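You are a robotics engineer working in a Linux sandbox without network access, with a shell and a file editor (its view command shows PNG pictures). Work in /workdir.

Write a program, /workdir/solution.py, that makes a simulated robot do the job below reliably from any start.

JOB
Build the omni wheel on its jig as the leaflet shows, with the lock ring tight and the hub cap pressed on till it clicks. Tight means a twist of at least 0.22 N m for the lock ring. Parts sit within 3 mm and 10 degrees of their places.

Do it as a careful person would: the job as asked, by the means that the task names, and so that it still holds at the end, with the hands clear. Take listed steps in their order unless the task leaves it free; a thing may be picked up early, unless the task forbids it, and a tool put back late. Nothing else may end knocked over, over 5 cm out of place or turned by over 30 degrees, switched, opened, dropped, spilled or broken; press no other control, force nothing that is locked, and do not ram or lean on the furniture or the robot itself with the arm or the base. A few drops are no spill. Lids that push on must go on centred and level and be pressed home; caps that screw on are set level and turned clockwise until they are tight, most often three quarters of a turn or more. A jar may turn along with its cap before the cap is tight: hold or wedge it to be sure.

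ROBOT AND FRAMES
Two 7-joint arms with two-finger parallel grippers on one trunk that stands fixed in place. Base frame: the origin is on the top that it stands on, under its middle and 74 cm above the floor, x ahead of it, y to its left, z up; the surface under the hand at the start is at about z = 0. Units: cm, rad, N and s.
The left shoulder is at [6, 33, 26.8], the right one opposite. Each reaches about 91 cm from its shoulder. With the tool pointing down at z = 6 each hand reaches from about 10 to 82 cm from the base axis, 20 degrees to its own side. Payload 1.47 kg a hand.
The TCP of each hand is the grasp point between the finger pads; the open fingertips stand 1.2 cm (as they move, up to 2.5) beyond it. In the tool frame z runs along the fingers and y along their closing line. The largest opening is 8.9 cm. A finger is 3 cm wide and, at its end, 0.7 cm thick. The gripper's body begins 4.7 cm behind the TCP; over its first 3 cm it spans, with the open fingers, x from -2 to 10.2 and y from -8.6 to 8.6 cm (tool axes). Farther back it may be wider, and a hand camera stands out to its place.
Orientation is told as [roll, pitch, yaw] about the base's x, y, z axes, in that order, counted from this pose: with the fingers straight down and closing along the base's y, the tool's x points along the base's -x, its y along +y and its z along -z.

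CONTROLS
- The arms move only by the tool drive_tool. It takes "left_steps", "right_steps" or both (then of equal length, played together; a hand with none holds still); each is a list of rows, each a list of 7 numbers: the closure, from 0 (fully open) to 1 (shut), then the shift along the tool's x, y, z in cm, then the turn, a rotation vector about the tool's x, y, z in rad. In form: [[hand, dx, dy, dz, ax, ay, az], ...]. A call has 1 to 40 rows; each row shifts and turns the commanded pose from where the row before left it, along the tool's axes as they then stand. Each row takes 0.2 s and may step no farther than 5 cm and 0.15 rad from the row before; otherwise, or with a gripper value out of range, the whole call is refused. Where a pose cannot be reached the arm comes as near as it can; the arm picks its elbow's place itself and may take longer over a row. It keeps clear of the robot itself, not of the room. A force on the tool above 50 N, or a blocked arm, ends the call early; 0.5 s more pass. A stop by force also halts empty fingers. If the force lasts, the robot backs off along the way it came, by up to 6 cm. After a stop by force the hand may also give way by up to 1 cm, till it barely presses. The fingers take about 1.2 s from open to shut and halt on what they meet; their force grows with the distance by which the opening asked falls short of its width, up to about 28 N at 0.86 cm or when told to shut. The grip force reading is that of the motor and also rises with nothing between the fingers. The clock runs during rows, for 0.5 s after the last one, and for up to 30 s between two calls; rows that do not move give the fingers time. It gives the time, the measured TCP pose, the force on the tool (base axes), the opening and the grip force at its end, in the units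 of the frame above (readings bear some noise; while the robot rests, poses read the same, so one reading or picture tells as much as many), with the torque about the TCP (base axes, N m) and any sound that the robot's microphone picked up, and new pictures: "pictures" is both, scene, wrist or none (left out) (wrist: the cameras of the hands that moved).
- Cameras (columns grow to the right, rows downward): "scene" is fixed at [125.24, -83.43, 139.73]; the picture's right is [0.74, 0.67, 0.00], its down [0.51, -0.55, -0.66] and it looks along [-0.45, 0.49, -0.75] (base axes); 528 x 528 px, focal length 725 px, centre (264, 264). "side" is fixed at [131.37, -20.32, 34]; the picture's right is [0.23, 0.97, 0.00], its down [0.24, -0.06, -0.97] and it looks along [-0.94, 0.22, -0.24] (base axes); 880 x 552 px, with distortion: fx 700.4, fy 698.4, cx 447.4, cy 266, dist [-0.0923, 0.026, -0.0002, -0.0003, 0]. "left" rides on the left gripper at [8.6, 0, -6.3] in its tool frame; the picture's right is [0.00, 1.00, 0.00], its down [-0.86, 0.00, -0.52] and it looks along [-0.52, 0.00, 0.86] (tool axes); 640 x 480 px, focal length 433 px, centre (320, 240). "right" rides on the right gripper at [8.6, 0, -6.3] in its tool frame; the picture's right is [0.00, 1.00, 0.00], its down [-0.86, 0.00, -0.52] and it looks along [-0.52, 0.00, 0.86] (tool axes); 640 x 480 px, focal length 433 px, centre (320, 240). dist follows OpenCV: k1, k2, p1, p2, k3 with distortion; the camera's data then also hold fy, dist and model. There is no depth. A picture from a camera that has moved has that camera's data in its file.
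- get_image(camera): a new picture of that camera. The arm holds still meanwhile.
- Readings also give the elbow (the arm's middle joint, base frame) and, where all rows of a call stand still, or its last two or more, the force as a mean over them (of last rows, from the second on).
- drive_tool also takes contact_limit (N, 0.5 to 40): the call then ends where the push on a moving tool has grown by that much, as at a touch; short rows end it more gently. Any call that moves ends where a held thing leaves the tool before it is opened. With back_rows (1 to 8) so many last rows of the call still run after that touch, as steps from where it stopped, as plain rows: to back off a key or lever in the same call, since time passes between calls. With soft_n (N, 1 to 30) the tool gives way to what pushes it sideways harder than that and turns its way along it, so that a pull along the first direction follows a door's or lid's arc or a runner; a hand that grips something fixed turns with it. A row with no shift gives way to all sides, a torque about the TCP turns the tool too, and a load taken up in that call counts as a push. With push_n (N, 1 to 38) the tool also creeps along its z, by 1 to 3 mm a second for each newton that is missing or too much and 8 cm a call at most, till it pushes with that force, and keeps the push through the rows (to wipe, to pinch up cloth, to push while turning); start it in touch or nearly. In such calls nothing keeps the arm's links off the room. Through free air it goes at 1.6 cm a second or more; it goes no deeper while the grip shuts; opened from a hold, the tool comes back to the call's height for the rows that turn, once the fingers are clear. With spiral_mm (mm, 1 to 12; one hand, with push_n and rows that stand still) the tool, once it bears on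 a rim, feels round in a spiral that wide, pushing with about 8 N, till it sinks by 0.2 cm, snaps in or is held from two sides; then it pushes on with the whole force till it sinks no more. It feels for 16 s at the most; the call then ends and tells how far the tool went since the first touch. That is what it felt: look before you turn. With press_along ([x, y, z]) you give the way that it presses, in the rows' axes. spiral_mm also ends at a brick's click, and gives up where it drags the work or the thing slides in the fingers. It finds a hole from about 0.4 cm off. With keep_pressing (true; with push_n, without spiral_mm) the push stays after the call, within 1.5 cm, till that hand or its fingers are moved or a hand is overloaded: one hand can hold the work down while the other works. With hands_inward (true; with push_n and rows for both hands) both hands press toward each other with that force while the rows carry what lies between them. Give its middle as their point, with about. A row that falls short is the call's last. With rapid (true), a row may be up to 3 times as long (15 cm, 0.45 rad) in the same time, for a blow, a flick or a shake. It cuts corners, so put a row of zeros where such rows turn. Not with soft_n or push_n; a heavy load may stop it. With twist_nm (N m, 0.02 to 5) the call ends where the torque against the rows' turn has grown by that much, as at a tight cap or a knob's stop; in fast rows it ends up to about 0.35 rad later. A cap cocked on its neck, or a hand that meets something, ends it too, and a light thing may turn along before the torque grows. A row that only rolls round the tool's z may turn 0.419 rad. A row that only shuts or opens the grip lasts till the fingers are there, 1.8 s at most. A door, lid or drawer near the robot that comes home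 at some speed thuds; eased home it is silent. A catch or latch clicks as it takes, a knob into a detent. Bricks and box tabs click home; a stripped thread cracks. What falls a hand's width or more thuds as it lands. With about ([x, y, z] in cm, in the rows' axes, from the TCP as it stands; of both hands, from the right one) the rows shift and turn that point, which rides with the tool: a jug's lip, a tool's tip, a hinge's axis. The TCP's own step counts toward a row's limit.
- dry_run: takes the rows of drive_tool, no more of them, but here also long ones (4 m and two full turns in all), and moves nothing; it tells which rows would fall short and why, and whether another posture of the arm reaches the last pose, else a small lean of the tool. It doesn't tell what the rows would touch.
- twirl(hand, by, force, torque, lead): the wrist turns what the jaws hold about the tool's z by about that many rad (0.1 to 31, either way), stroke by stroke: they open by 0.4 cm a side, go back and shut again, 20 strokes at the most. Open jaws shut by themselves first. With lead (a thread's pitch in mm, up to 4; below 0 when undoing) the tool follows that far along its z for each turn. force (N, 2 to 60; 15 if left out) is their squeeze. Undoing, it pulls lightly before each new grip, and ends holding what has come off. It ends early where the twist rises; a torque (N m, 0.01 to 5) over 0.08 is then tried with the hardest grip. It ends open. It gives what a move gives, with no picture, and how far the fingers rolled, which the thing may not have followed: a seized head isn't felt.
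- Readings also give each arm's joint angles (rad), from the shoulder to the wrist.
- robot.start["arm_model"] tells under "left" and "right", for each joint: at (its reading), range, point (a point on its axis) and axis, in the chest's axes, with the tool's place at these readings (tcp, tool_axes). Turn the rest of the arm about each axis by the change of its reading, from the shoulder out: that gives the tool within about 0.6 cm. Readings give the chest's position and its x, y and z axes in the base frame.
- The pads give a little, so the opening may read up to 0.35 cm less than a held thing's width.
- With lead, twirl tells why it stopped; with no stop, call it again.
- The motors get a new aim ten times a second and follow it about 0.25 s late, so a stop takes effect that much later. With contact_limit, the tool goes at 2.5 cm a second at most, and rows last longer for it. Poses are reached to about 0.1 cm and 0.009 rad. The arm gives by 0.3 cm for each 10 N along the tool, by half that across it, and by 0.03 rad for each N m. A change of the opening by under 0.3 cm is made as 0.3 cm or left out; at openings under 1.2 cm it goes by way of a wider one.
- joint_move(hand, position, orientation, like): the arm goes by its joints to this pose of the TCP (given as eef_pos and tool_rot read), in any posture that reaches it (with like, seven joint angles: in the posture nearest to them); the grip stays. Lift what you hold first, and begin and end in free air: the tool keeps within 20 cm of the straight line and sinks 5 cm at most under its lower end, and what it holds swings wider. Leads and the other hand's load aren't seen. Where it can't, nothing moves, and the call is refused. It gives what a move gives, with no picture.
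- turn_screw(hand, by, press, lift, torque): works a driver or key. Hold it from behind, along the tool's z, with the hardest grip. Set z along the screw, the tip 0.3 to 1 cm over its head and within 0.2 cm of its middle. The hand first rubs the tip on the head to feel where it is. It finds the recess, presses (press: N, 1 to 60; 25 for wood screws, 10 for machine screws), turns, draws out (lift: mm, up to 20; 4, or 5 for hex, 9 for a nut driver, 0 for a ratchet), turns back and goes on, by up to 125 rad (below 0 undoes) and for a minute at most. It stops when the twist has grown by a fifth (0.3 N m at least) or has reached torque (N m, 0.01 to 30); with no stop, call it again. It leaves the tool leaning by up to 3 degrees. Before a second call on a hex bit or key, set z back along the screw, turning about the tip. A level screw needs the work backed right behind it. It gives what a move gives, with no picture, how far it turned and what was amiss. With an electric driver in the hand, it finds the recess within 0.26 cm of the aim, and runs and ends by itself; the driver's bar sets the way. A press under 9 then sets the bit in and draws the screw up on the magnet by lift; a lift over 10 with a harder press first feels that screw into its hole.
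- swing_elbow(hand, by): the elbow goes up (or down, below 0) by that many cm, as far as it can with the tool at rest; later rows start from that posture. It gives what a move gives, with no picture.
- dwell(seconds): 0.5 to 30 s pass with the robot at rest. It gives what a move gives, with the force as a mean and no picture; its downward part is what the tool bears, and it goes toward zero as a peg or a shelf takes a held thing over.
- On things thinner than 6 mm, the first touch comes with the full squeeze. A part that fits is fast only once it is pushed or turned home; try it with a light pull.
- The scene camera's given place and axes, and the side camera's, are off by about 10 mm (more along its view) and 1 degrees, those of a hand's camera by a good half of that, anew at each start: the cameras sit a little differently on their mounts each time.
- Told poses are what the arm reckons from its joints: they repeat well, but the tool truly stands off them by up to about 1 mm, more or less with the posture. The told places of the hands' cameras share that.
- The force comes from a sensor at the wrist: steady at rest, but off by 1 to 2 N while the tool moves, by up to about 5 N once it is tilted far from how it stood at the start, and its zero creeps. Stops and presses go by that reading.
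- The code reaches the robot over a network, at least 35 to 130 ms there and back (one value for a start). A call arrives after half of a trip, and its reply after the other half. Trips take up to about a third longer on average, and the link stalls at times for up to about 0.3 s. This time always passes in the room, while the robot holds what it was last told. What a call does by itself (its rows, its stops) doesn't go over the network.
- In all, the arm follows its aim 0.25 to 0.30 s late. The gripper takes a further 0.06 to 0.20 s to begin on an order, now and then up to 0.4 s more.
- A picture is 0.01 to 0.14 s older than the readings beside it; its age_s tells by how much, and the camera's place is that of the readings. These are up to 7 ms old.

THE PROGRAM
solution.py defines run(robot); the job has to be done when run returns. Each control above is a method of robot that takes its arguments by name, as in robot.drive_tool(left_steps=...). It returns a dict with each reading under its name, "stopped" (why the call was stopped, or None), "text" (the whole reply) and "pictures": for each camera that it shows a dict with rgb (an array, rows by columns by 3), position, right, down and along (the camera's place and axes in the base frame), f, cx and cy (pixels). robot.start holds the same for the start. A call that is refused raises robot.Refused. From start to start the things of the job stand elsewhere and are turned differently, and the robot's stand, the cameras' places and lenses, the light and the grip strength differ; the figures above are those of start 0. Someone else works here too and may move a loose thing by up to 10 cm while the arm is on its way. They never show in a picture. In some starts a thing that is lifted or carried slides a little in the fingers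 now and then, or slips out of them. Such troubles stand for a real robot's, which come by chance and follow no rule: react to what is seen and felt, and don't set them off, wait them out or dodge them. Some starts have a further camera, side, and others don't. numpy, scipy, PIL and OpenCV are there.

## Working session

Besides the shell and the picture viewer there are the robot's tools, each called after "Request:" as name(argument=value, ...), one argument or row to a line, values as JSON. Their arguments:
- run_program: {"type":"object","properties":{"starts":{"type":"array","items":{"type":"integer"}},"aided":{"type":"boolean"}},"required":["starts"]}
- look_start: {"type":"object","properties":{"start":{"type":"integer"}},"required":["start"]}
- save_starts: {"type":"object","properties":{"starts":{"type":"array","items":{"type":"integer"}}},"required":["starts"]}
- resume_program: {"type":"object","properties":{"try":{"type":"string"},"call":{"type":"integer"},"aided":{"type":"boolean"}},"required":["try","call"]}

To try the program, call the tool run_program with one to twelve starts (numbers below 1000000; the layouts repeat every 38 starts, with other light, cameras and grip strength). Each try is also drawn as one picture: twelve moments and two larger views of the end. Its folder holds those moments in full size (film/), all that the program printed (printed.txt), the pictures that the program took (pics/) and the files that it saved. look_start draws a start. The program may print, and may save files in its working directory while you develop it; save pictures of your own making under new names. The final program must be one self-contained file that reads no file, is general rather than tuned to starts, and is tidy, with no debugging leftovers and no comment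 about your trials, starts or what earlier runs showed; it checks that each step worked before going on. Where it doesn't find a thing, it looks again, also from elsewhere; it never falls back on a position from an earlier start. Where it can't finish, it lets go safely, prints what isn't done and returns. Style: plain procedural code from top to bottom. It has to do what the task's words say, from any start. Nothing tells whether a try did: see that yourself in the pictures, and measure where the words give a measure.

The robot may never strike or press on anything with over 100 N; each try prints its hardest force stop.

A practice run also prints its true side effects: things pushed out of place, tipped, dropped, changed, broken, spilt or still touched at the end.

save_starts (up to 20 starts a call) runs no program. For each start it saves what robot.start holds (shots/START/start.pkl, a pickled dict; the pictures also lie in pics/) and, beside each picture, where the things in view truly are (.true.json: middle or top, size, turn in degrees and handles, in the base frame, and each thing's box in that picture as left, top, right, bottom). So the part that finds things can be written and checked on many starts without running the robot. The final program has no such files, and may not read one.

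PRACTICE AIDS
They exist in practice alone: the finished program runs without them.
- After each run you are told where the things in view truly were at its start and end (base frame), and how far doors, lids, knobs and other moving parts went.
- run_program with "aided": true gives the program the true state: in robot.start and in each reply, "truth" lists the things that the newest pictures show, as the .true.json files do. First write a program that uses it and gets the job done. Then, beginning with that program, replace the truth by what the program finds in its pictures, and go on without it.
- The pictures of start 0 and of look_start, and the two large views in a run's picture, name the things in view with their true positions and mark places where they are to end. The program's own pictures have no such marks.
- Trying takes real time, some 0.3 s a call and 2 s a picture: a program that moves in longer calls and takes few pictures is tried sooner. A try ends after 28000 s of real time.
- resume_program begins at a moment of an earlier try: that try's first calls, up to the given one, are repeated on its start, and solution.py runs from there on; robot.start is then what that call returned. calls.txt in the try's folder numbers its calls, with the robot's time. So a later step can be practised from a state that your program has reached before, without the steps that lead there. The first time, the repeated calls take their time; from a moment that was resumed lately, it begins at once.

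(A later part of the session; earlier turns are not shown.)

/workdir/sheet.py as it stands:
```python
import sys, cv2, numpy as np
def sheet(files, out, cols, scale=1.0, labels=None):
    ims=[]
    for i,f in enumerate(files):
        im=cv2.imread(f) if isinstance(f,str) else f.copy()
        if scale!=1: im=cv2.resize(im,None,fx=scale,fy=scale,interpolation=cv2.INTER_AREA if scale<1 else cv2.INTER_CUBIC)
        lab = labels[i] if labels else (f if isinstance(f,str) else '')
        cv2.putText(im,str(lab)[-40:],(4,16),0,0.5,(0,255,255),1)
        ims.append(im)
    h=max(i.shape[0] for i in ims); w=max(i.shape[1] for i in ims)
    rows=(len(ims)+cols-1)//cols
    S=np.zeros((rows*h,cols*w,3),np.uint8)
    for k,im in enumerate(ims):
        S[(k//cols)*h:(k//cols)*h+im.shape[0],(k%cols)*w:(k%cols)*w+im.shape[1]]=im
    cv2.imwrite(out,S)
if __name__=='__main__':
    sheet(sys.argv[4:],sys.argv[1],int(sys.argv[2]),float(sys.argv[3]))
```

```bash
cd /workdir && cat src/f_find.py src/g_job.py
```

```text
# ---------------------------------------------------------------- finding things

SEEN = {kind: [] for kind in SHAPES}  # where things not yet built in were last seen: (score, pose); over 1 if from close by
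BUILT = {}  # name: (kind, pose) of the jig and of the parts on it
COMPASS = np.arange(12) * np.pi / 6


def pieces(kind, pose, swell=1.0):
    return [apply(pose, piece * swell) for piece in SHAPES[kind]]


def screens_for(kind):
    """What may be mistaken for a loose part of this kind."""
    alike = {"hub": ("jig",), "grooved plate": ("jig",), "roller": ("roller",)}.get(kind, ())
    return [NOW["leaflet"]] + [piece for other, pose in BUILT.values() if other in alike for piece in pieces(other, pose, 1.1)]


def note(shot):
    """Brings what is known of the loose things up to date with a picture."""
    close = shot["name"] in HANDS
    eye, clear = camera(shot), visible(shot, [NOW["leaflet"]])
    middle, reach = (shift(*(eye[:2, 3] + 20 * eye[:2, 2])), 20 + eye[2, 3]) if close else (shift(35, 0), 70)

    def in_view(pose):
        corners = apply(pose, oblong(2, 2, 0, 2))
        return apart(pose, middle) < reach - 3 and sample(clear, project(shot, corners[None])).min() > 0.5

    for kind in SHAPES:
        if kind not in BUILT:
            level = shift(z=BOARD_TOP + ROLLER_R) if kind == "roller" else np.eye(4)
            new = [(score + close, pose) for score, pose in spot(shot, kind, level @ middle, reach, screens_for(kind)) if score > 0.45]
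            if close:
                SEEN[kind] = new + [old for old in SEEN[kind] if not in_view(old[1]) and all(apart(old[1], p) > 3 for _, p in new)]
            else:
                SEEN[kind] += [one for one in new if all(apart(one[1], pose) > 4 for _, pose in SEEN[kind])]


def furnish(wanted=None, place=None):
    """Enters what stands on the table as obstacles, except for the wanted part at its place."""
    for name in [name for name in ROOM if name[0] in ("loose", "built")]:
        del ROOM[name]
    for kind, sightings in SEEN.items():
        for i, (score, pose) in enumerate(sightings):
            if score > 1.65 and not (kind == wanted and (kind != "roller" or apart(pose, place) < 2.2)):
                ROOM["loose", kind, i] = prism(pose, np.vstack(SHAPES[kind]), -0.5 if kind == "roller" else 0.0)
    for name, (kind, pose) in BUILT.items():
        for i, piece in enumerate(SHAPES[kind][-2:] if kind == "jig" else [np.vstack(SHAPES[kind])]):
            ROOM["built", name, i] = prism(pose, piece, 0.2)


def obstacles(group):
    return [name for name in ROOM if name[0] == group]


def fence(leaflet, doubt):
    """Enters the leaflet and the wall behind it as obstacles."""
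    NOW["leaflet"] = apply(leaflet, LEAFLET * (1.02 + 0.02 * doubt))
    face = leaflet @ LEAFLET_FACE
    ROOM["leaflet"] = np.vstack([prism(leaflet, LEAFLET), np.r_[face[:3, 2], face[:3, 2] @ face[:3, 3]]]) + [0, 0, 0, doubt]
    back, arms = leaflet[:3, 1], NOW["arms at start"]
    ROOM["wall"] = -np.array([np.r_[back, max(back @ leaflet[:3, 3] + 13.5 - doubt, (arms[:, :3] @ back + arms[:, 3]).max() + 0.5)]])


def fixed_views():
    return [look(name) for name in NOW["robot"].start["pictures"] if name not in HANDS]


def turning_views():
    """Pictures all round from both hands, each raised and turned on the spot."""
    for hand in HANDS:
        with contextlib.suppress(Trouble):
            rise(hand, max(1.0, 36 - tool(hand)[2, 3]))
            for angle in np.sign(joints(hand)[6]) * np.array([2.5, 1.5, 0.5, -0.5, -1.5, -2.5]):
                glide(hand, tool(hand) @ shift(yaw=angle - joints(hand)[6]))
                yield look(hand)
    yield from fixed_views()


def find_leaflet(shots):
    """Fences the leaflet off if one of these pictures shows it; a picture from a hand counts for more."""
    found = [(shot["name"] in HANDS, score, pose) for shot in shots for score, pose in [spot_leaflet(shot)] if score > 0.42]
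    if found:
        close, _, pose = max(found, key=lambda item: 0.2 * item[0] + item[1])
        fence(pose, 1.5 if close else 4.0)
        return close, pose


def wider_views(middle):
    """Further and further looks for something that was not found: from the fixed cameras, then from all over the table."""
    yield
    for shot in fixed_views():
        note(shot)
    yield
    spots = [shift(x, y) for x in (8, 30, 52, 76) for y in (-66, -44, -22, 0, 22, 44, 66)]
    for place in [middle] + sorted(spots, key=lambda place: apart(place, middle)):
        if min(gap_to(ROOM[name], place[None, :3, 3], 0) for name in ("wall", "leaflet")) > 0:
            hand = "left" if place[1, 3] > 0 else "right"
            furnish()
            outward = np.arctan2(place[1, 3] + 33 * SIDE[hand], place[0, 3] - 6)
            shot = view(hand, place[:3, 3] * [1, 1, 0], 38, outward + np.array([0.7, -0.7, 1.4, -1.4, 2.2, -2.2, 3.1]))
            for shot in [shot] + fixed_views()[:1] if shot else []:
                note(shot)
            yield


def places(kind):
    """Places where a thing may be, the likeliest first, each at most three times."""
    tried = []
    middle = next((pose for _, pose in SEEN[kind]), BUILT["jig"][1] if BUILT else shift(35, 0))
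    for _ in wider_views(middle):
        for _ in range(12):
            merit = [score - 0.5 * sum(apart(pose, old) < 3 for old in tried) for score, pose in SEEN[kind]]
            if max(merit, default=0) < 0.45:
                break
            tried.append(SEEN[kind].pop(int(np.argmax(merit)))[1])
            yield tried[-1]


def freedom(kind, shift_by=0.0, lift_by=0.0, tilt_by=0.0, turn_by=0.0):
    """Slack for a fit, without the turns that the part's shape doesn't show."""
    return [shift_by, shift_by, lift_by, tilt_by * (kind != "roller"), tilt_by, turn_by * (PERIOD[kind] > 0)]


def locate(shot, kind, guess):
    """The exact pose of a loose part near the guess, or None."""
    screens = screens_for(kind)
    found = [(score - 0.02 * apart(pose, guess), pose) for score, pose in spot(shot, kind, guess, 13, screens) if score > 0.35]
    for _, pose in sorted(found, key=lambda item: -item[0])[:2]:
        pose = snap(shot, kind, pose, 1.0, 0.08 if "plate" in kind else PERIOD[kind] / 2, screens)
        pose, share = fit([shot], kind, pose, freedom(kind, 1.0, 1.0 * (kind == "roller"), 0.0, 0.2), screens)
        if share > SURE[kind]:
            return pose


def calibrate(hand, jig):
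    """Measures the jig from four sides, and with it how the hand's camera sits on its mount."""
    outward = np.arctan2(jig[1, 3] + 33 * SIDE[hand], jig[0, 3] - 6)
    shots = []
    for turn, ahead, aside, distance in ((0.8, 3, 5, 21), (2.3, -2, -5, 25), (-2.3, 3, -5, 20), (-0.8, -2, 5, 23)):
        yaw = outward + turn * -np.sign(joints(hand)[6] if not shots else shots[0]["roll"])
        shot = view(hand, apply(shift(*jig[:2, 3], 0, yaw), (ahead, aside, 0)), distance, yaw + np.array([0, 0.3, -0.3, 0.6, -0.6]))
        if shot:
            shot["roll"] = shots[0]["roll"] if shots else joints(hand)[6]
            shots.append(shot)
    if len(shots) >= 3:
        pose, share = fit(shots, "jig", jig, [1, 1, 0.02, 0.004, 0.004, 0.1], spans=(24, 18, 12, 8, 5, 3, 2.5), mount=True)
        if share > SURE["jig"]:
            for shot in shots:
                note(shot)
            NOW["ready"].append(hand)
            return shift(*pose[:3, 3], heading(pose))
    MOUNT[hand] = np.zeros(6)


def survey(robot):
    """Finds the leaflet and the jig, and makes the hands' cameras exact."""
    NOW.update(robot=robot, reading=robot.start, heard="", busy=None, ready=[])
    for hand in HANDS:
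        NOW[hand] = {"closure": 0.0, "load": None, "aim": tool(hand)}
        ROOM[hand] = prism(shift(6, -33 * SIDE[hand]), turned([(6.6, 1.3)]))
    NOW["arms at start"] = np.vstack([standing(hand) for hand in HANDS])
    shots = [shot_of(robot.start, name) for name in robot.start["pictures"]]
    leaflet = find_leaflet(shots) or next(filter(None, (find_leaflet([shot]) for shot in turning_views())), None)
    if not leaflet:
        raise Trouble("the leaflet is nowhere to be seen")
    for shot in sorted(shots, key=lambda shot: shot["name"] != "scene"):
        note(shot)
    for guess in places("jig"):
        hands = sorted(HANDS, key=lambda hand: abs(apart(guess, shift(6, -33 * SIDE[hand])) - 45))
        shot = view(hands[0], guess[:3, 3], 32, sorted(COMPASS, key=lambda yaw: abs(wrap(yaw - heading(tool(hands[0]) @ DOWN)))))
        found = spot(shot, "jig", guess, 12, [NOW["leaflet"]]) if shot else []
        jig = calibrate(hands[0], found[0][1]) if found and found[0][0] > 0.6 else None
        if jig is not None:
            break
    else:
        raise Trouble("the jig is nowhere to be seen")
    BUILT["jig"], SEEN["jig"] = ("jig", jig), []
    furnish()
    face = leaflet[1] @ LEAFLET_FACE
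    shot = view(hands[0], apply(face, (0, 3, 12)), 28, heading(face) + np.pi / 2 + np.array([0, 0.3, -0.3, 0.6, -0.6]))
    find_leaflet([shot] if shot else [])
    calibrate(hands[1], jig)


# ---------------------------------------------------------------- handling parts

# width in the fingers, opening round it, height of the fingertips over the part's origin, turn of the tool against the part
GRIP = {"hub": (2.8, 5.4, 1.6, np.pi / 6), "grooved plate": (6.8, 8.2, 0.15, np.pi / 2), "roller": (2.67, 4.0, -0.3, 0.0),
        "cover plate": (4.28, 6.0, 0.55, 0.0), "lock ring": (4.55, 6.2, 0.2, 0.0), "hub cap": (2.76, 4.5, 0.4, 0.0)}
PLATE_BY_RIM = (4.8, 6.2, 0.3, np.pi / 2)  # leaning fingers reach the rim round the plate's hole with their corners
# heights of the part's origin where it first meets the wheel and where it is home, and the part that it is aimed by
SEAT = {"hub": (JIG_POST, JIG_SEAT, "jig"), "grooved plate": (8.1, 3.7, "hub"), "roller": (5.3, 4.3, "grooved plate"),
        "cover plate": (8.1, 4.6, "grooved plate"), "lock ring": (8.1, 6.9, "cover plate"), "hub cap": (8.1, 8.0, "lock ring")}
RING_HOME, CAP_HOME, PITCH = 6.0, 7.4, 0.15
ROLLER_DROP = 0.7  # the spokes keep the fingers from going lower
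HOVER = 9.0
DIRECT = {"hub": 0.35, "grooved plate": 0.0, "roller": 0.45, "cover plate": 0.25, "lock ring": 0.0, "hub cap": 0.25}  # greatest lean for building


def grip_of(kind, tilt):
    return PLATE_BY_RIM if kind == "grooved plate" and tilt else GRIP[kind]


def holds(kind, tilt):
    """Poses of the tool, in the part's frame, that grip it with the fingers leaning by this much."""
    width, _, tips, first = grip_of(kind, tilt)
    corner = 1.5 * np.sign(tilt)
    lean = shift(x=-corner * max(0.3, 1 - abs(tilt) / 0.4)) @ frame(rotation=spin(1, tilt)) @ shift(x=corner, z=-tip_reach(width))
    step = SIXTH if kind == "cover plate" else PERIOD[kind] or np.pi / 6
    return [shift(z=tips, yaw=first + yaw) @ DOWN @ lean for yaw in np.arange(0, 2 * np.pi - 0.01, step)]


def seats(kind):
    """The poses at which the part may be let go on the wheel."""
    _, height, under = SEAT[kind]
    base = BUILT[under][1]
    if kind == "roller":
        return [bay(k) @ shift(z=ROLLER_DROP, yaw=turn) for k in range(6) if ("roller", k) not in BUILT for turn in (0, np.pi)]
    return [shift(*base[:2, 3], height, heading(base) + yaw) for yaw in np.arange(0, 2 * np.pi - 0.01, PERIOD[kind] or np.pi / 12)]


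def bay(k):
    plate = BUILT["grooved plate"][1]
    return shift(*plate[:2, 3], SEAT["roller"][1], heading(plate) + k * SIXTH) @ shift(x=ROLLER_ORBIT, yaw=np.pi / 2)


def way_down(hand, kind, hold, targets, top, ignore):
    """The easiest of these targets to bring a part down to from this height: (cost, postures, target)."""
    extra = hand_balls(GRIP[kind][0] + 1.0, (kind, np.linalg.inv(hold)))
    options = [(*posture(hand, [shift(z=z) @ target @ hold for z in np.linspace(top - target[2, 3], 0, 3)], extra, ignore, -0.5), target)
               for target in targets]
    return min(options, key=lambda option: option[0], default=(np.inf, None, None))


def way_to_seat(hand, kind, hold):
    top = SEAT[kind][0] + (6 if kind in ("hub", "roller") else 4)
    return way_down(hand, kind, hold, seats(kind), top, obstacles("built"))


def plan_grip(kind, pose, dice):
    """The best way to take the part: (hand, hold, tilt, postures, whether it can go straight on to the wheel)."""
    furnish(kind, pose)
    mounted = obstacles("built") if apart(pose, BUILT["jig"][1]) < 7 and pose[2, 3] > 2 else []
    best = (np.inf, None)
    for ignore in (mounted, mounted + obstacles("loose")):
        for tilt in (0.0, 0.1, -0.1, 0.2, -0.2, 0.3, -0.3, 0.4, -0.4, 0.5, -0.5, 0.6, -0.6, 0.75, -0.75):
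            if best[0] < 8 * abs(tilt) or kind == "grooved plate" and 0 < abs(tilt) < 0.45:
                continue
            for hand in NOW["ready"]:
                extra = hand_balls(grip_of(kind, tilt)[1])
                ways = [(*posture(hand, [shift(z=z) @ pose @ hold for z in (HOVER, HOVER / 2, 0)], extra, ignore, -0.6), hold)
                        for hold in holds(kind, tilt)]
                cost, postures, hold = min(ways, key=lambda way: way[0] + dice())
                if postures is not None:
                    onward = way_to_seat(hand, kind, hold)[0] if abs(tilt) <= DIRECT[kind] else np.inf
                    cost += 8 * abs(tilt) + min(onward, 9) + (hand != NOW["busy"])
                    best = min(best, (cost, (hand, hold, tilt, postures, np.isfinite(onward))), key=lambda option: option[0])
        if best[1]:
            return best[1]
    raise Trouble("no hand reaches it")


def take(kind, guess, dice):
    """Looks at the part, grips it and lifts it. Gives the hand and whether it can go straight on to the wheel."""
    hand, hold, tilt, postures, _ = plan_grip(kind, guess, dice)
    set_jaws(hand, grip_of(kind, tilt)[1])
    travel(hand, postures)
    first = look(hand)
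    note(first)
    pose = locate(first, kind, guess)
    if pose is None:
        raise Trouble("it is not where it seemed to be")
    hand, hold, tilt, postures, direct = plan_grip(kind, pose, dice)
    width, wide = grip_of(kind, tilt)[:2]
    set_jaws(hand, wide)
    travel(hand, postures)
    glide(hand, shift(z=4.5) @ pose @ hold)
    second = look(hand)
    screens = screens_for(kind)
    raised, _ = fit([first, second], kind, pose, freedom(kind, 1.0, 1.0, 0.0, 0.2), screens, (14, 9, 5, 3, 2.5))
    pose = raised if kind == "roller" or raised[2, 3] > 0.5 else pose
    pose, share = fit([second], kind, pose, freedom(kind, 1.0, 0.0, 0.0, 0.2), screens, (12, 8, 5, 3, 2.5))
    if share < SURE[kind]:
        raise Trouble("it has been moved")
    goal = pose @ hold
    glide(hand, shift(z=4.5) @ goal)
    if glide(hand, goal, contact_limit=5) and tool(hand)[2, 3] > goal[2, 3] + 0.3:
        raise Trouble("the fingers met something")
    set_jaws(hand, width - 1.3)
    shot = look(hand)
    pose, share = fit([shot], kind, pose, freedom(kind, 0.5, 0.0, 0.0, 0.1), screens, (12, 8, 5, 3, 2.5))
    if abs(opening(hand) - width) > 0.35 or share < SURE[kind]:
        raise Trouble("the grip is not right")
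    SEEN[kind] = [(score, other) for score, other in SEEN[kind] if kind == "roller" and apart(other, pose) > 2.2]
    NOW[hand]["load"] = (kind, np.linalg.inv(tool(hand)) @ pose)
    NOW[hand]["gripped"] = (NOW[hand]["load"][1], seen_in_hand(hand, shot))
    rise(hand, HOVER)
    return hand, direct


def seen_in_hand(hand, shot):
    kind, load = NOW[hand]["load"]
    pose, share = fit([shot], kind, tool(hand) @ load, freedom(kind, 0.5, 0.5, 0.2, 0.2), spans=(24, 16, 10, 6, 3, 2.5))
    if share < 0.8 * SURE[kind]:
        raise Trouble("it has shifted in the fingers")
    return np.linalg.inv(tool(hand)) @ pose


def check_load(hand, shot):
    """Corrects the load's pose by what it has slid since it was gripped; gives the tool's pose in the part's frame.

    A picture tells little along the line of sight, so a change along it counts as a slide downward as far as it can.
    """
    kind, (load, before) = NOW[hand]["load"][0], NOW[hand]["gripped"]
    change = between(before, seen_in_hand(hand, shot))
    sight = apply(np.linalg.inv(before), EYE[:3, 3])
    sight /= np.linalg.norm(sight)
    change[:3] -= sight * np.clip(change[:2] @ sight[:2] / (sight[:2] @ sight[:2]), -0.35, 0.35)
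    change[3:5] *= np.linalg.norm(change[3:5]) > 0.07
    NOW[hand]["load"] = (kind, load @ nudge(change))
    return np.linalg.inv(load @ nudge(change))


def let_go(hand, height=6.0):
    kind, load = NOW[hand]["load"]
    pose = tool(hand) @ load
    set_jaws(hand, opening(hand) + (0.75 if kind == "roller" else 1.1))
    NOW[hand]["load"] = None
    rise(hand, height)
    return pose


def set_aside(hand):
    """Stands the held part on a free spot of the table from which a hand can bring it to the wheel."""
    kind, load = NOW[hand]["load"]
    hold, here, jig = np.linalg.inv(load), tool(hand) @ load, BUILT["jig"][1]
    furnish()
    room = 3.5 + np.linalg.norm(np.vstack(SHAPES[kind])[:, :2], axis=1).max()
    corners = np.array([NOW["origin"][:2], jig[:2, 3], (14, -33), (14, 33)])
    spots = np.random.default_rng(0).dirichlet([0.6, 1, 0.4, 0.4], 300) @ corners
    spots = np.c_[spots, np.full(len(spots), 0.5)]
    gaps = np.min([gap_to(faces, spots[:, None], 0) - 4 * (name in ("leaflet", *HANDS)) for name, faces in ROOM.items()], 0)
    spots = spots[(gaps > room) & (np.linalg.norm(spots, axis=1) > 12 + room)]
    for x, y, _ in spots[np.argsort(np.linalg.norm(spots - jig[:3, 3], axis=1) + 0.3 * np.linalg.norm(spots - here[:3, 3], axis=1))][:40]:
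        rest = shift(x, y, ROLLER_R * (kind == "roller"))
        cost, postures, target = way_down(hand, kind, hold, [rest @ shift(yaw=yaw) for yaw in COMPASS], HOVER, ())
        if cost < 3 and any(way_down(other, kind, holds(kind, 0.0)[0], [target, target @ shift(yaw=np.pi)], HOVER, ())[0]
                            + way_to_seat(other, kind, holds(kind, 0.0)[0])[0] < 6 for other in NOW["ready"]):
            break
    else:
        raise Trouble("there is no free spot for it")
    travel(hand, postures)
    hold = check_load(hand, look(hand))
    glide(hand, shift(z=3.8) @ target @ hold)
    glide(hand, shift(z=0.5) @ target @ hold, contact_limit=4) or glide(hand, shift(z=-0.4) @ target @ hold, pace=0.2, contact_limit=3)
    SEEN[kind].append((2.0, let_go(hand, HOVER)))


# ---------------------------------------------------------------- building

def remeasure(shot, name, extra=()):
    """Measures a part on the jig anew; what was put on after it, and the extra screens, hide some of it."""
    kind, pose = BUILT[name]
    above = list(BUILT)[list(BUILT).index(name) + 1:] + ["hub"] * (name not in ("jig", "hub"))
    screens = [piece for other in above for piece in pieces(*BUILT[other], 1.03)] + list(extra)
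    found, share = fit([shot], kind, pose, freedom(kind, 0.3, 0.0, 0.0, 0.1), screens, (6, 4, 3, 2.5))
    if share > 0.7 * SURE[kind] and apart(found, pose) < 0.35:
        BUILT[name] = (kind, found)


def bring(hand):
    """Carries the held part to its seat and lowers it till it stands. Gives the seat."""
    kind, load = NOW[hand]["load"]
    mouth, height, under = SEAT[kind]
    furnish()
    _, postures, seat = way_to_seat(hand, kind, np.linalg.inv(load))
    if postures is None:
        raise Trouble("the hand can't reach the seat")
    travel(hand, postures)
    for attempt in range(3):
        shot = look(hand)
        hold = check_load(hand, shot)
        remeasure(shot, under, pieces(kind, tool(hand) @ np.linalg.inv(hold), 1.05))
        seat = min(seats(kind), key=lambda other: np.linalg.norm(between(seat, other)))
        above = shift(z=mouth + 0.7 - seat[2, 3]) @ seat
        glide(hand, above @ hold)
        hold = check_load(hand, look(hand))
        glide(hand, above @ hold)
        if kind == "roller":
            glide(hand, seat @ hold, pace=0.3, contact_limit=4)
        else:
            glide(hand, shift(z=-0.4) @ seat @ hold, pace=0.25, contact_limit=4)
        if kind != "roller" and short_of(hand, height) > 0.45:
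            down = tool(hand)[:3, :3].T @ [0, 0, -1]
            drive(hand, [[NOW[hand]["closure"]] + [0.0] * 6] * 4, push_n=6, spiral_mm=4, press_along=down.tolist())
        if short_of(hand, seat[2, 3]) < 0.45:
            return seat
        rise(hand, mouth + 4 - height - short_of(hand, height))
    raise Trouble("it doesn't go on")


def short_of(hand, height):
    return (tool(hand) @ NOW[hand]["load"][1])[2, 3] - height


def inspect(hand, kind, seat):
    """Looks at a part that was just let go from two places; gives its pose if it sits at its seat."""
    shots = [look(hand)]
    glide(hand, shift(z=5) @ tool(hand))
    shots.append(look(hand))
    screens = [piece for name, part in BUILT.items() if name == "hub" or part[0] == kind for piece in pieces(*part)]
    pose, share = fit(shots, kind, seat, freedom(kind, 0.5, 0.5, 0.1, 0.1), screens, (10, 6, 4, 3, 2.5))
    off = between(seat, pose)
    if share > 0.7 * SURE[kind] and np.linalg.norm(off[:2]) < 0.3 and off[2] < 0.22 and np.linalg.norm(off[3:]) < 0.13:
        return shift(*pose[:2, 3], seat[2, 3], heading(pose))
    SEEN[kind].append((2.0, pose))
    raise Trouble("it doesn't sit right")


def screw_on(hand):
    """Turns the lock ring down, stroke by stroke, till it is tight."""
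    width = opening(hand)
    turned_by = 0.0
    for _ in range(30):
        stroke = min(2.7 - joints(hand)[6], 4.8 * 2 * np.pi - turned_by)
        if stroke > 0.1:
            count = int(stroke / 0.4) + 1
            before = joints(hand)[6]
            stopped = drive(hand, [[NOW[hand]["closure"], 0, 0, 0, 0, 0, stroke / count]] * count, push_n=4, twist_nm=0.2)
            turned_by += joints(hand)[6] - before
        if turned_by > 4.7 * 2 * np.pi:
            break
        set_jaws(hand, width + 1.2)
        count = int((joints(hand)[6] + 2.7) / 0.4)
        drive(hand, [[NOW[hand]["closure"], 0, 0, 0, 0, 0, -0.4]] * count)
        set_jaws(hand, width - 1.3)
    for _ in range(3):
        if order("twirl", hand=hand, by=12, force=20, torque=0.35, lead=1.5):
            return
    raise Trouble("it doesn't get tight")


def press_on(hand):
    NOW["heard"] = ""
    for force in (10, 16):
        down = tool(hand)[:3, :3].T @ [0, 0, -1]
        drive(hand, [[NOW[hand]["closure"]] + [0.0] * 6] * 8, push_n=force, press_along=down.tolist())
        if "snap" in NOW["heard"]:
            return


def recover():
    """Leaves both hands empty and above the things on the table."""
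    for hand in HANDS:
        if NOW[hand]["load"] and opening(hand) > OPEN * (1 - NOW[hand]["closure"]) + 0.6:
            with contextlib.suppress(Trouble):
                rise(hand, max(0.1, 10 - short_of(hand, 0)))
                set_aside(hand)
        if NOW[hand]["load"]:
            kind, load = NOW[hand]["load"]
            SEEN[kind].append((2.0, shift(*(tool(hand) @ load)[:2, 3], ROLLER_R * (kind == "roller"))))
            NOW[hand]["load"] = None
            order("dwell", seconds=2)
        if tool(hand)[2, 3] < 11:
            with contextlib.suppress(Trouble):
                set_jaws(hand, min(OPEN, opening(hand) + 1))
                rise(hand, 13 - tool(hand)[2, 3])


def mount(kind):
    """Fetches a part of this kind and builds it in, trying again where a step fails."""
    dice = np.random.default_rng(len(BUILT))
    for attempt, guess in zip(range(14), places(kind)):
        try:
            NOW["origin"] = guess[:3, 3]
            hand, direct = take(kind, guess, lambda: dice.uniform(0, 0.3 * attempt))
            if not direct:
                set_aside(hand)
                continue
            seat = bring(hand)
            name = kind
            if kind == "roller":
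                name = kind, min(range(6), key=lambda k: apart(bay(k), seat))
                seat = shift(z=-ROLLER_DROP) @ seat
            elif kind == "lock ring":
                screw_on(hand)
                seat = shift(*seat[:2, 3], RING_HOME)
            elif kind == "hub cap":
                press_on(hand)
                seat = shift(*seat[:2, 3], CAP_HOME)
            let_go(hand, 4.5)
            BUILT[name] = (kind, inspect(hand, kind, seat))
            return
        except Trouble as trouble:
            print(f"{kind}: {trouble}")
            recover()
    raise Trouble(f"the {kind} could not be put on")


def run(robot):
    steps = ["hub", "grooved plate"] + ["roller"] * 6 + ["cover plate", "lock ring", "hub cap"]
    try:
        survey(robot)
        while steps:
            mount(steps[0])
            steps.pop(0)
        print("The wheel is built.")
    except Trouble as trouble:
        print(f"Stopped: {trouble}. Not done: {', '.join(steps)}.")
    recover()
```

```bash
cd /workdir && cat devrun.py dev.py; ls; ls runs
```

```text
import glob,pickle,json,sys,traceback,time as _time
for _f in sorted(glob.glob(globals().get('SRC','/workdir/src')+'/*.py')): exec(compile(open(_f).read(),_f,'exec'))
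np.set_printoptions(precision=2,suppress=True,linewidth=170)
_N=[0,0]; _T0=_time.time()
def V(p): return between(np.eye(4),p)
def P4(p): return '(%.2f %.2f %.2f y%.1f t%.1f)'%(*p[:3,3],np.degrees(heading(p)),np.degrees(np.arccos(np.clip(abs(p[2,2]),0,1))))
_LOG=open('log.txt','w')
def log(*a): _print(f'[{_N[1]} t={NOW["reading"]["clock"]:.0f} r={_time.time()-_T0:.0f}]',*a,flush=True,file=_LOG)
_print=print
def print(*a,**k): _print(f'[{_N[1]}]',*a,**k); log('!!',*a)
_look=look; _order=order; _fit=fit
def look(name):
    s=_look(name); _N[0]+=1; s['n']=_N[0]
    d={k:v for k,v in s.items() if k not in('rgb','hidden')}
    d['rgb']=cv2.imencode('.png',s['rgb'])[1]; d['hid']=cv2.imencode('.png',s['hidden'])[1]
    d['reading']={k:v for k,v in NOW['reading'].items() if k!='pictures'}; d['mount']=MOUNT[s['name']].copy(); d['call']=_N[1]
    d['state']=dict(SEEN=SEEN,BUILT=BUILT,ROOM=ROOM,MOUNT=MOUNT,NOW={k:v for k,v in NOW.items() if k not in('robot','reading')})
    pickle.dump(d,open(f's{_N[0]:03d}.pkl','wb')); return s
def order(control,**a):
    _N[1]+=1
    try: return _order(control,**a)
    except Trouble as e:
        if 'refused' in str(e): _N[1]-=1
        raise
    finally:
        r=NOW['reading']
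        if control!='get_image':
            t=[l for l in r['text'].split('chest axes')[-1].split('\n')[1:]+r['text'].split('right_elbow')[-1].split('chest position')[0].split('\n')[1:] if l and 'joints allow' not in l and 'stops so far' not in l]
            h=a.get('hand') or ('left' if 'left_steps' in a else 'right')
            if t or 'push_n' in a: log('   ',control,{k:v for k,v in a.items() if k in('push_n','twist_nm','spiral_mm','contact_limit')},P4(tool(h)),'F',r[h+'_wrist_force'],'T',r[h+'_ft_torque'],' | '.join(t).replace('the force on the tool changed by as much as was asked','touch').split('; the commanded')[0][:200])
def truth(name): return [t for t in NOW['reading'].get('truth',[]) if t['name']=={'hub':'wheel hub'}.get(name,name)]
def fit(shots,kind,pose,slack,*a,**k):
    p,sh=_fit(shots,kind,pose,slack,*a,**k); T=truth(kind); o=''
    if T:
        t=min(T,key=lambda t:np.hypot(t['centre'][0]-p[0,3],t['centre'][1]-p[1,3])); z=t['centre'][2] if kind=='roller' else t['foot_top_z'][0]
        o='  err %.2f %.2f %.2f'%(p[0,3]-t['centre'][0],p[1,3]-t['centre'][1],p[2,3]-z)+(' yaw %.0f'%np.degrees(wrap(heading(p)-np.radians(t['yaw']),PERIOD[kind]/(1+(kind=='roller')))) if PERIOD[kind] else '')+(' tilt %s'%t['tilt'] if t['tilt'] not in(0,90) else '')
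    log('  fit',sys._getframe(1).f_code.co_name,kind,[s.get('n') for s in shots],P4(p),'%.2f'%sh,o,MOUNT[shots[0]['name']]*[1,1,1,57,57,57] if k.get('mount') else ''); return p,sh
def _wrap(name,show):
    f=globals()[name]
    def g(*a,**k):
        r=f(*a,**k); log(name,show(r,*a)); return r
    globals()[name]=g
_wrap('plan_grip',lambda r,kind,pose,*a:f'{kind} {P4(pose)} {r[0]} tilt {r[2]} direct {r[4]} q {r[3][-1]}')
_wrap('fence',lambda r,p,d:f'{P4(p)} {d}')
_wrap('check_load',lambda r,h,s:f'{between(NOW[h]["gripped"][0],NOW[h]["load"][1])} w {opening(h)}')
_wrap('bring',lambda r,h:f'{P4(r)} part {P4(tool(h)@NOW[h]["load"][1])} q {joints(h)}')
_wrap('mount',lambda r,k:f'=========== {k} done')
_run=run
def run(robot):
    try: _run(robot)
    except Exception: traceback.print_exc(file=sys.stdout)
    log('end')
import glob,pickle,json
for _f in sorted(glob.glob('/workdir/src/*.py')): exec(compile(open(_f).read(),_f,'exec'))
from sheet import sheet
np.set_printoptions(precision=3,suppress=True,linewidth=170)
def old_shot(pic,hand,width=8.88):
    cam=frame(pic['position'],Rotation.from_matrix(np.c_[pic['right'],pic['down'],pic['along']]).as_matrix())
    s=dict(rgb=pic['rgb'],camera=cam,hand=hand,focal=np.array([pic['f'],pic.get('fy',pic['f'])]),centre=np.array([pic['cx'],pic['cy']])-.5,dist=pic.get('dist',[0,0]))
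    s['hidden']=np.zeros(pic['rgb'].shape[:2],np.uint8)
    if hand: s['hidden'][320:,:175]=1; s['hidden'][320:,480:]=1
    return s
def overlay(shot,items,sc=2,half=None,screens=(),gam=.7):
    im=cv2.resize(((shot['rgb'][:,:,::-1]/255.)**gam*280).clip(0,255).astype(np.uint8),None,fx=sc,fy=sc,interpolation=cv2.INTER_CUBIC)
    for kind,pose in items:
        p,n,t,f=edges(shot,kind,pose,2.5,screens)
        if len(p)==0: continue
        uv=project(shot,apply(pose,p))
        for a,b,ok in zip(uv,t,f):
            cv2.circle(im,tuple((((a+.5)*sc-.5)*16).astype(int)),14,(0,255,255) if ok and np.linalg.norm(a-b)<1.2 else (255,0,255),-1,cv2.LINE_AA,4)
    if half:
        u,v=(project(shot,apply(items[0][1],[[0,0,1.]]))[0]*sc); im=cv2.getRectSubPix(im,(int(2*half*sc),)*2,(float(u),float(v)))
    return im
def load(run,n):
    d=pickle.load(open(glob.glob(f'/workdir/runs/{run}*/s{n:03d}.pkl')[0],'rb'))
    d.setdefault('name',d.get('hand') or 'side'); d['hand']=d['name']; d['rgb']=cv2.imdecode(d['rgb'],1); d['hidden']=cv2.imdecode(d['hid'],0); return d
def tool_of(d,h=None):
    h=h or d['hand']; r=d['reading']
    return frame(r[h+'_eef_pos'],Rotation.from_euler('xyz',r[h+'_tool_rot']).as_matrix())@DOWN
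def start(n):
    st=pickle.load(open(f'/workdir/shots/{n}/start.pkl','rb')); NOW['reading']=st
    for h in HANDS: NOW[h]={'closure':0,'load':None}
    for h in MOUNT: MOUNT[h]=np.zeros(6)
    return st
def things(n):
    T={}
    for f in glob.glob(f'/workdir/shots/{n}/pics/*.true.json'):
        for t in json.load(open(f))['things']: T[(t['name'],tuple(t['centre']))]=t
    return list(T.values())
def restore(d):
    st=d['state']
    for k in('SEEN','BUILT','ROOM','MOUNT'): globals()[k].clear(); globals()[k].update(st[k])
    NOW.update(st['NOW']); NOW['reading']=d['reading']
V=lambda p:between(np.eye(4),p)
def P4(p): return '(%.2f %.2f %.2f y%.1f t%.1f)'%(*p[:3,3],np.degrees(heading(p)),np.degrees(np.arccos(np.clip(abs(p[2,2]),0,1))))
def tp(d,kind,near=None):
    T=[t for t in d['reading'].get('truth',[]) if t['name']=={'hub':'wheel hub'}.get(kind,kind)]
    if not T: return None
    t=min(T,key=lambda t:np.hypot(t['centre'][0]-near[0],t['centre'][1]-near[1])) if near is not None else T[0]
    return shift(*t['centre'][:2],t['centre'][2] if kind=='roller' else t['foot_top_z'][0],np.radians(t['yaw']+90*(kind=='roller')))
c0.npy
c1.npy
cal0.py
dev.py
devrun.py
dimfit.py
fake.py
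jigs.pkl
ov.py
pics
runs
sheet.py
shots
solution.py
src
start0
t1.py
t10.py
t11.py
t12.py
t13.py
t14.py
t15.py
t16.py
t2.py
t3.py
t4.py
t5.py
t6.py
t7.py
t8.py
t9.py
xlib.py
003_start0
004_start0
005_start0
006_start0
007_start0
008_start0
009_start0
010_start0
011_start0
012_start0
013_start0
014_start0
015_start0
016_start0
017_start0
017_start1
```

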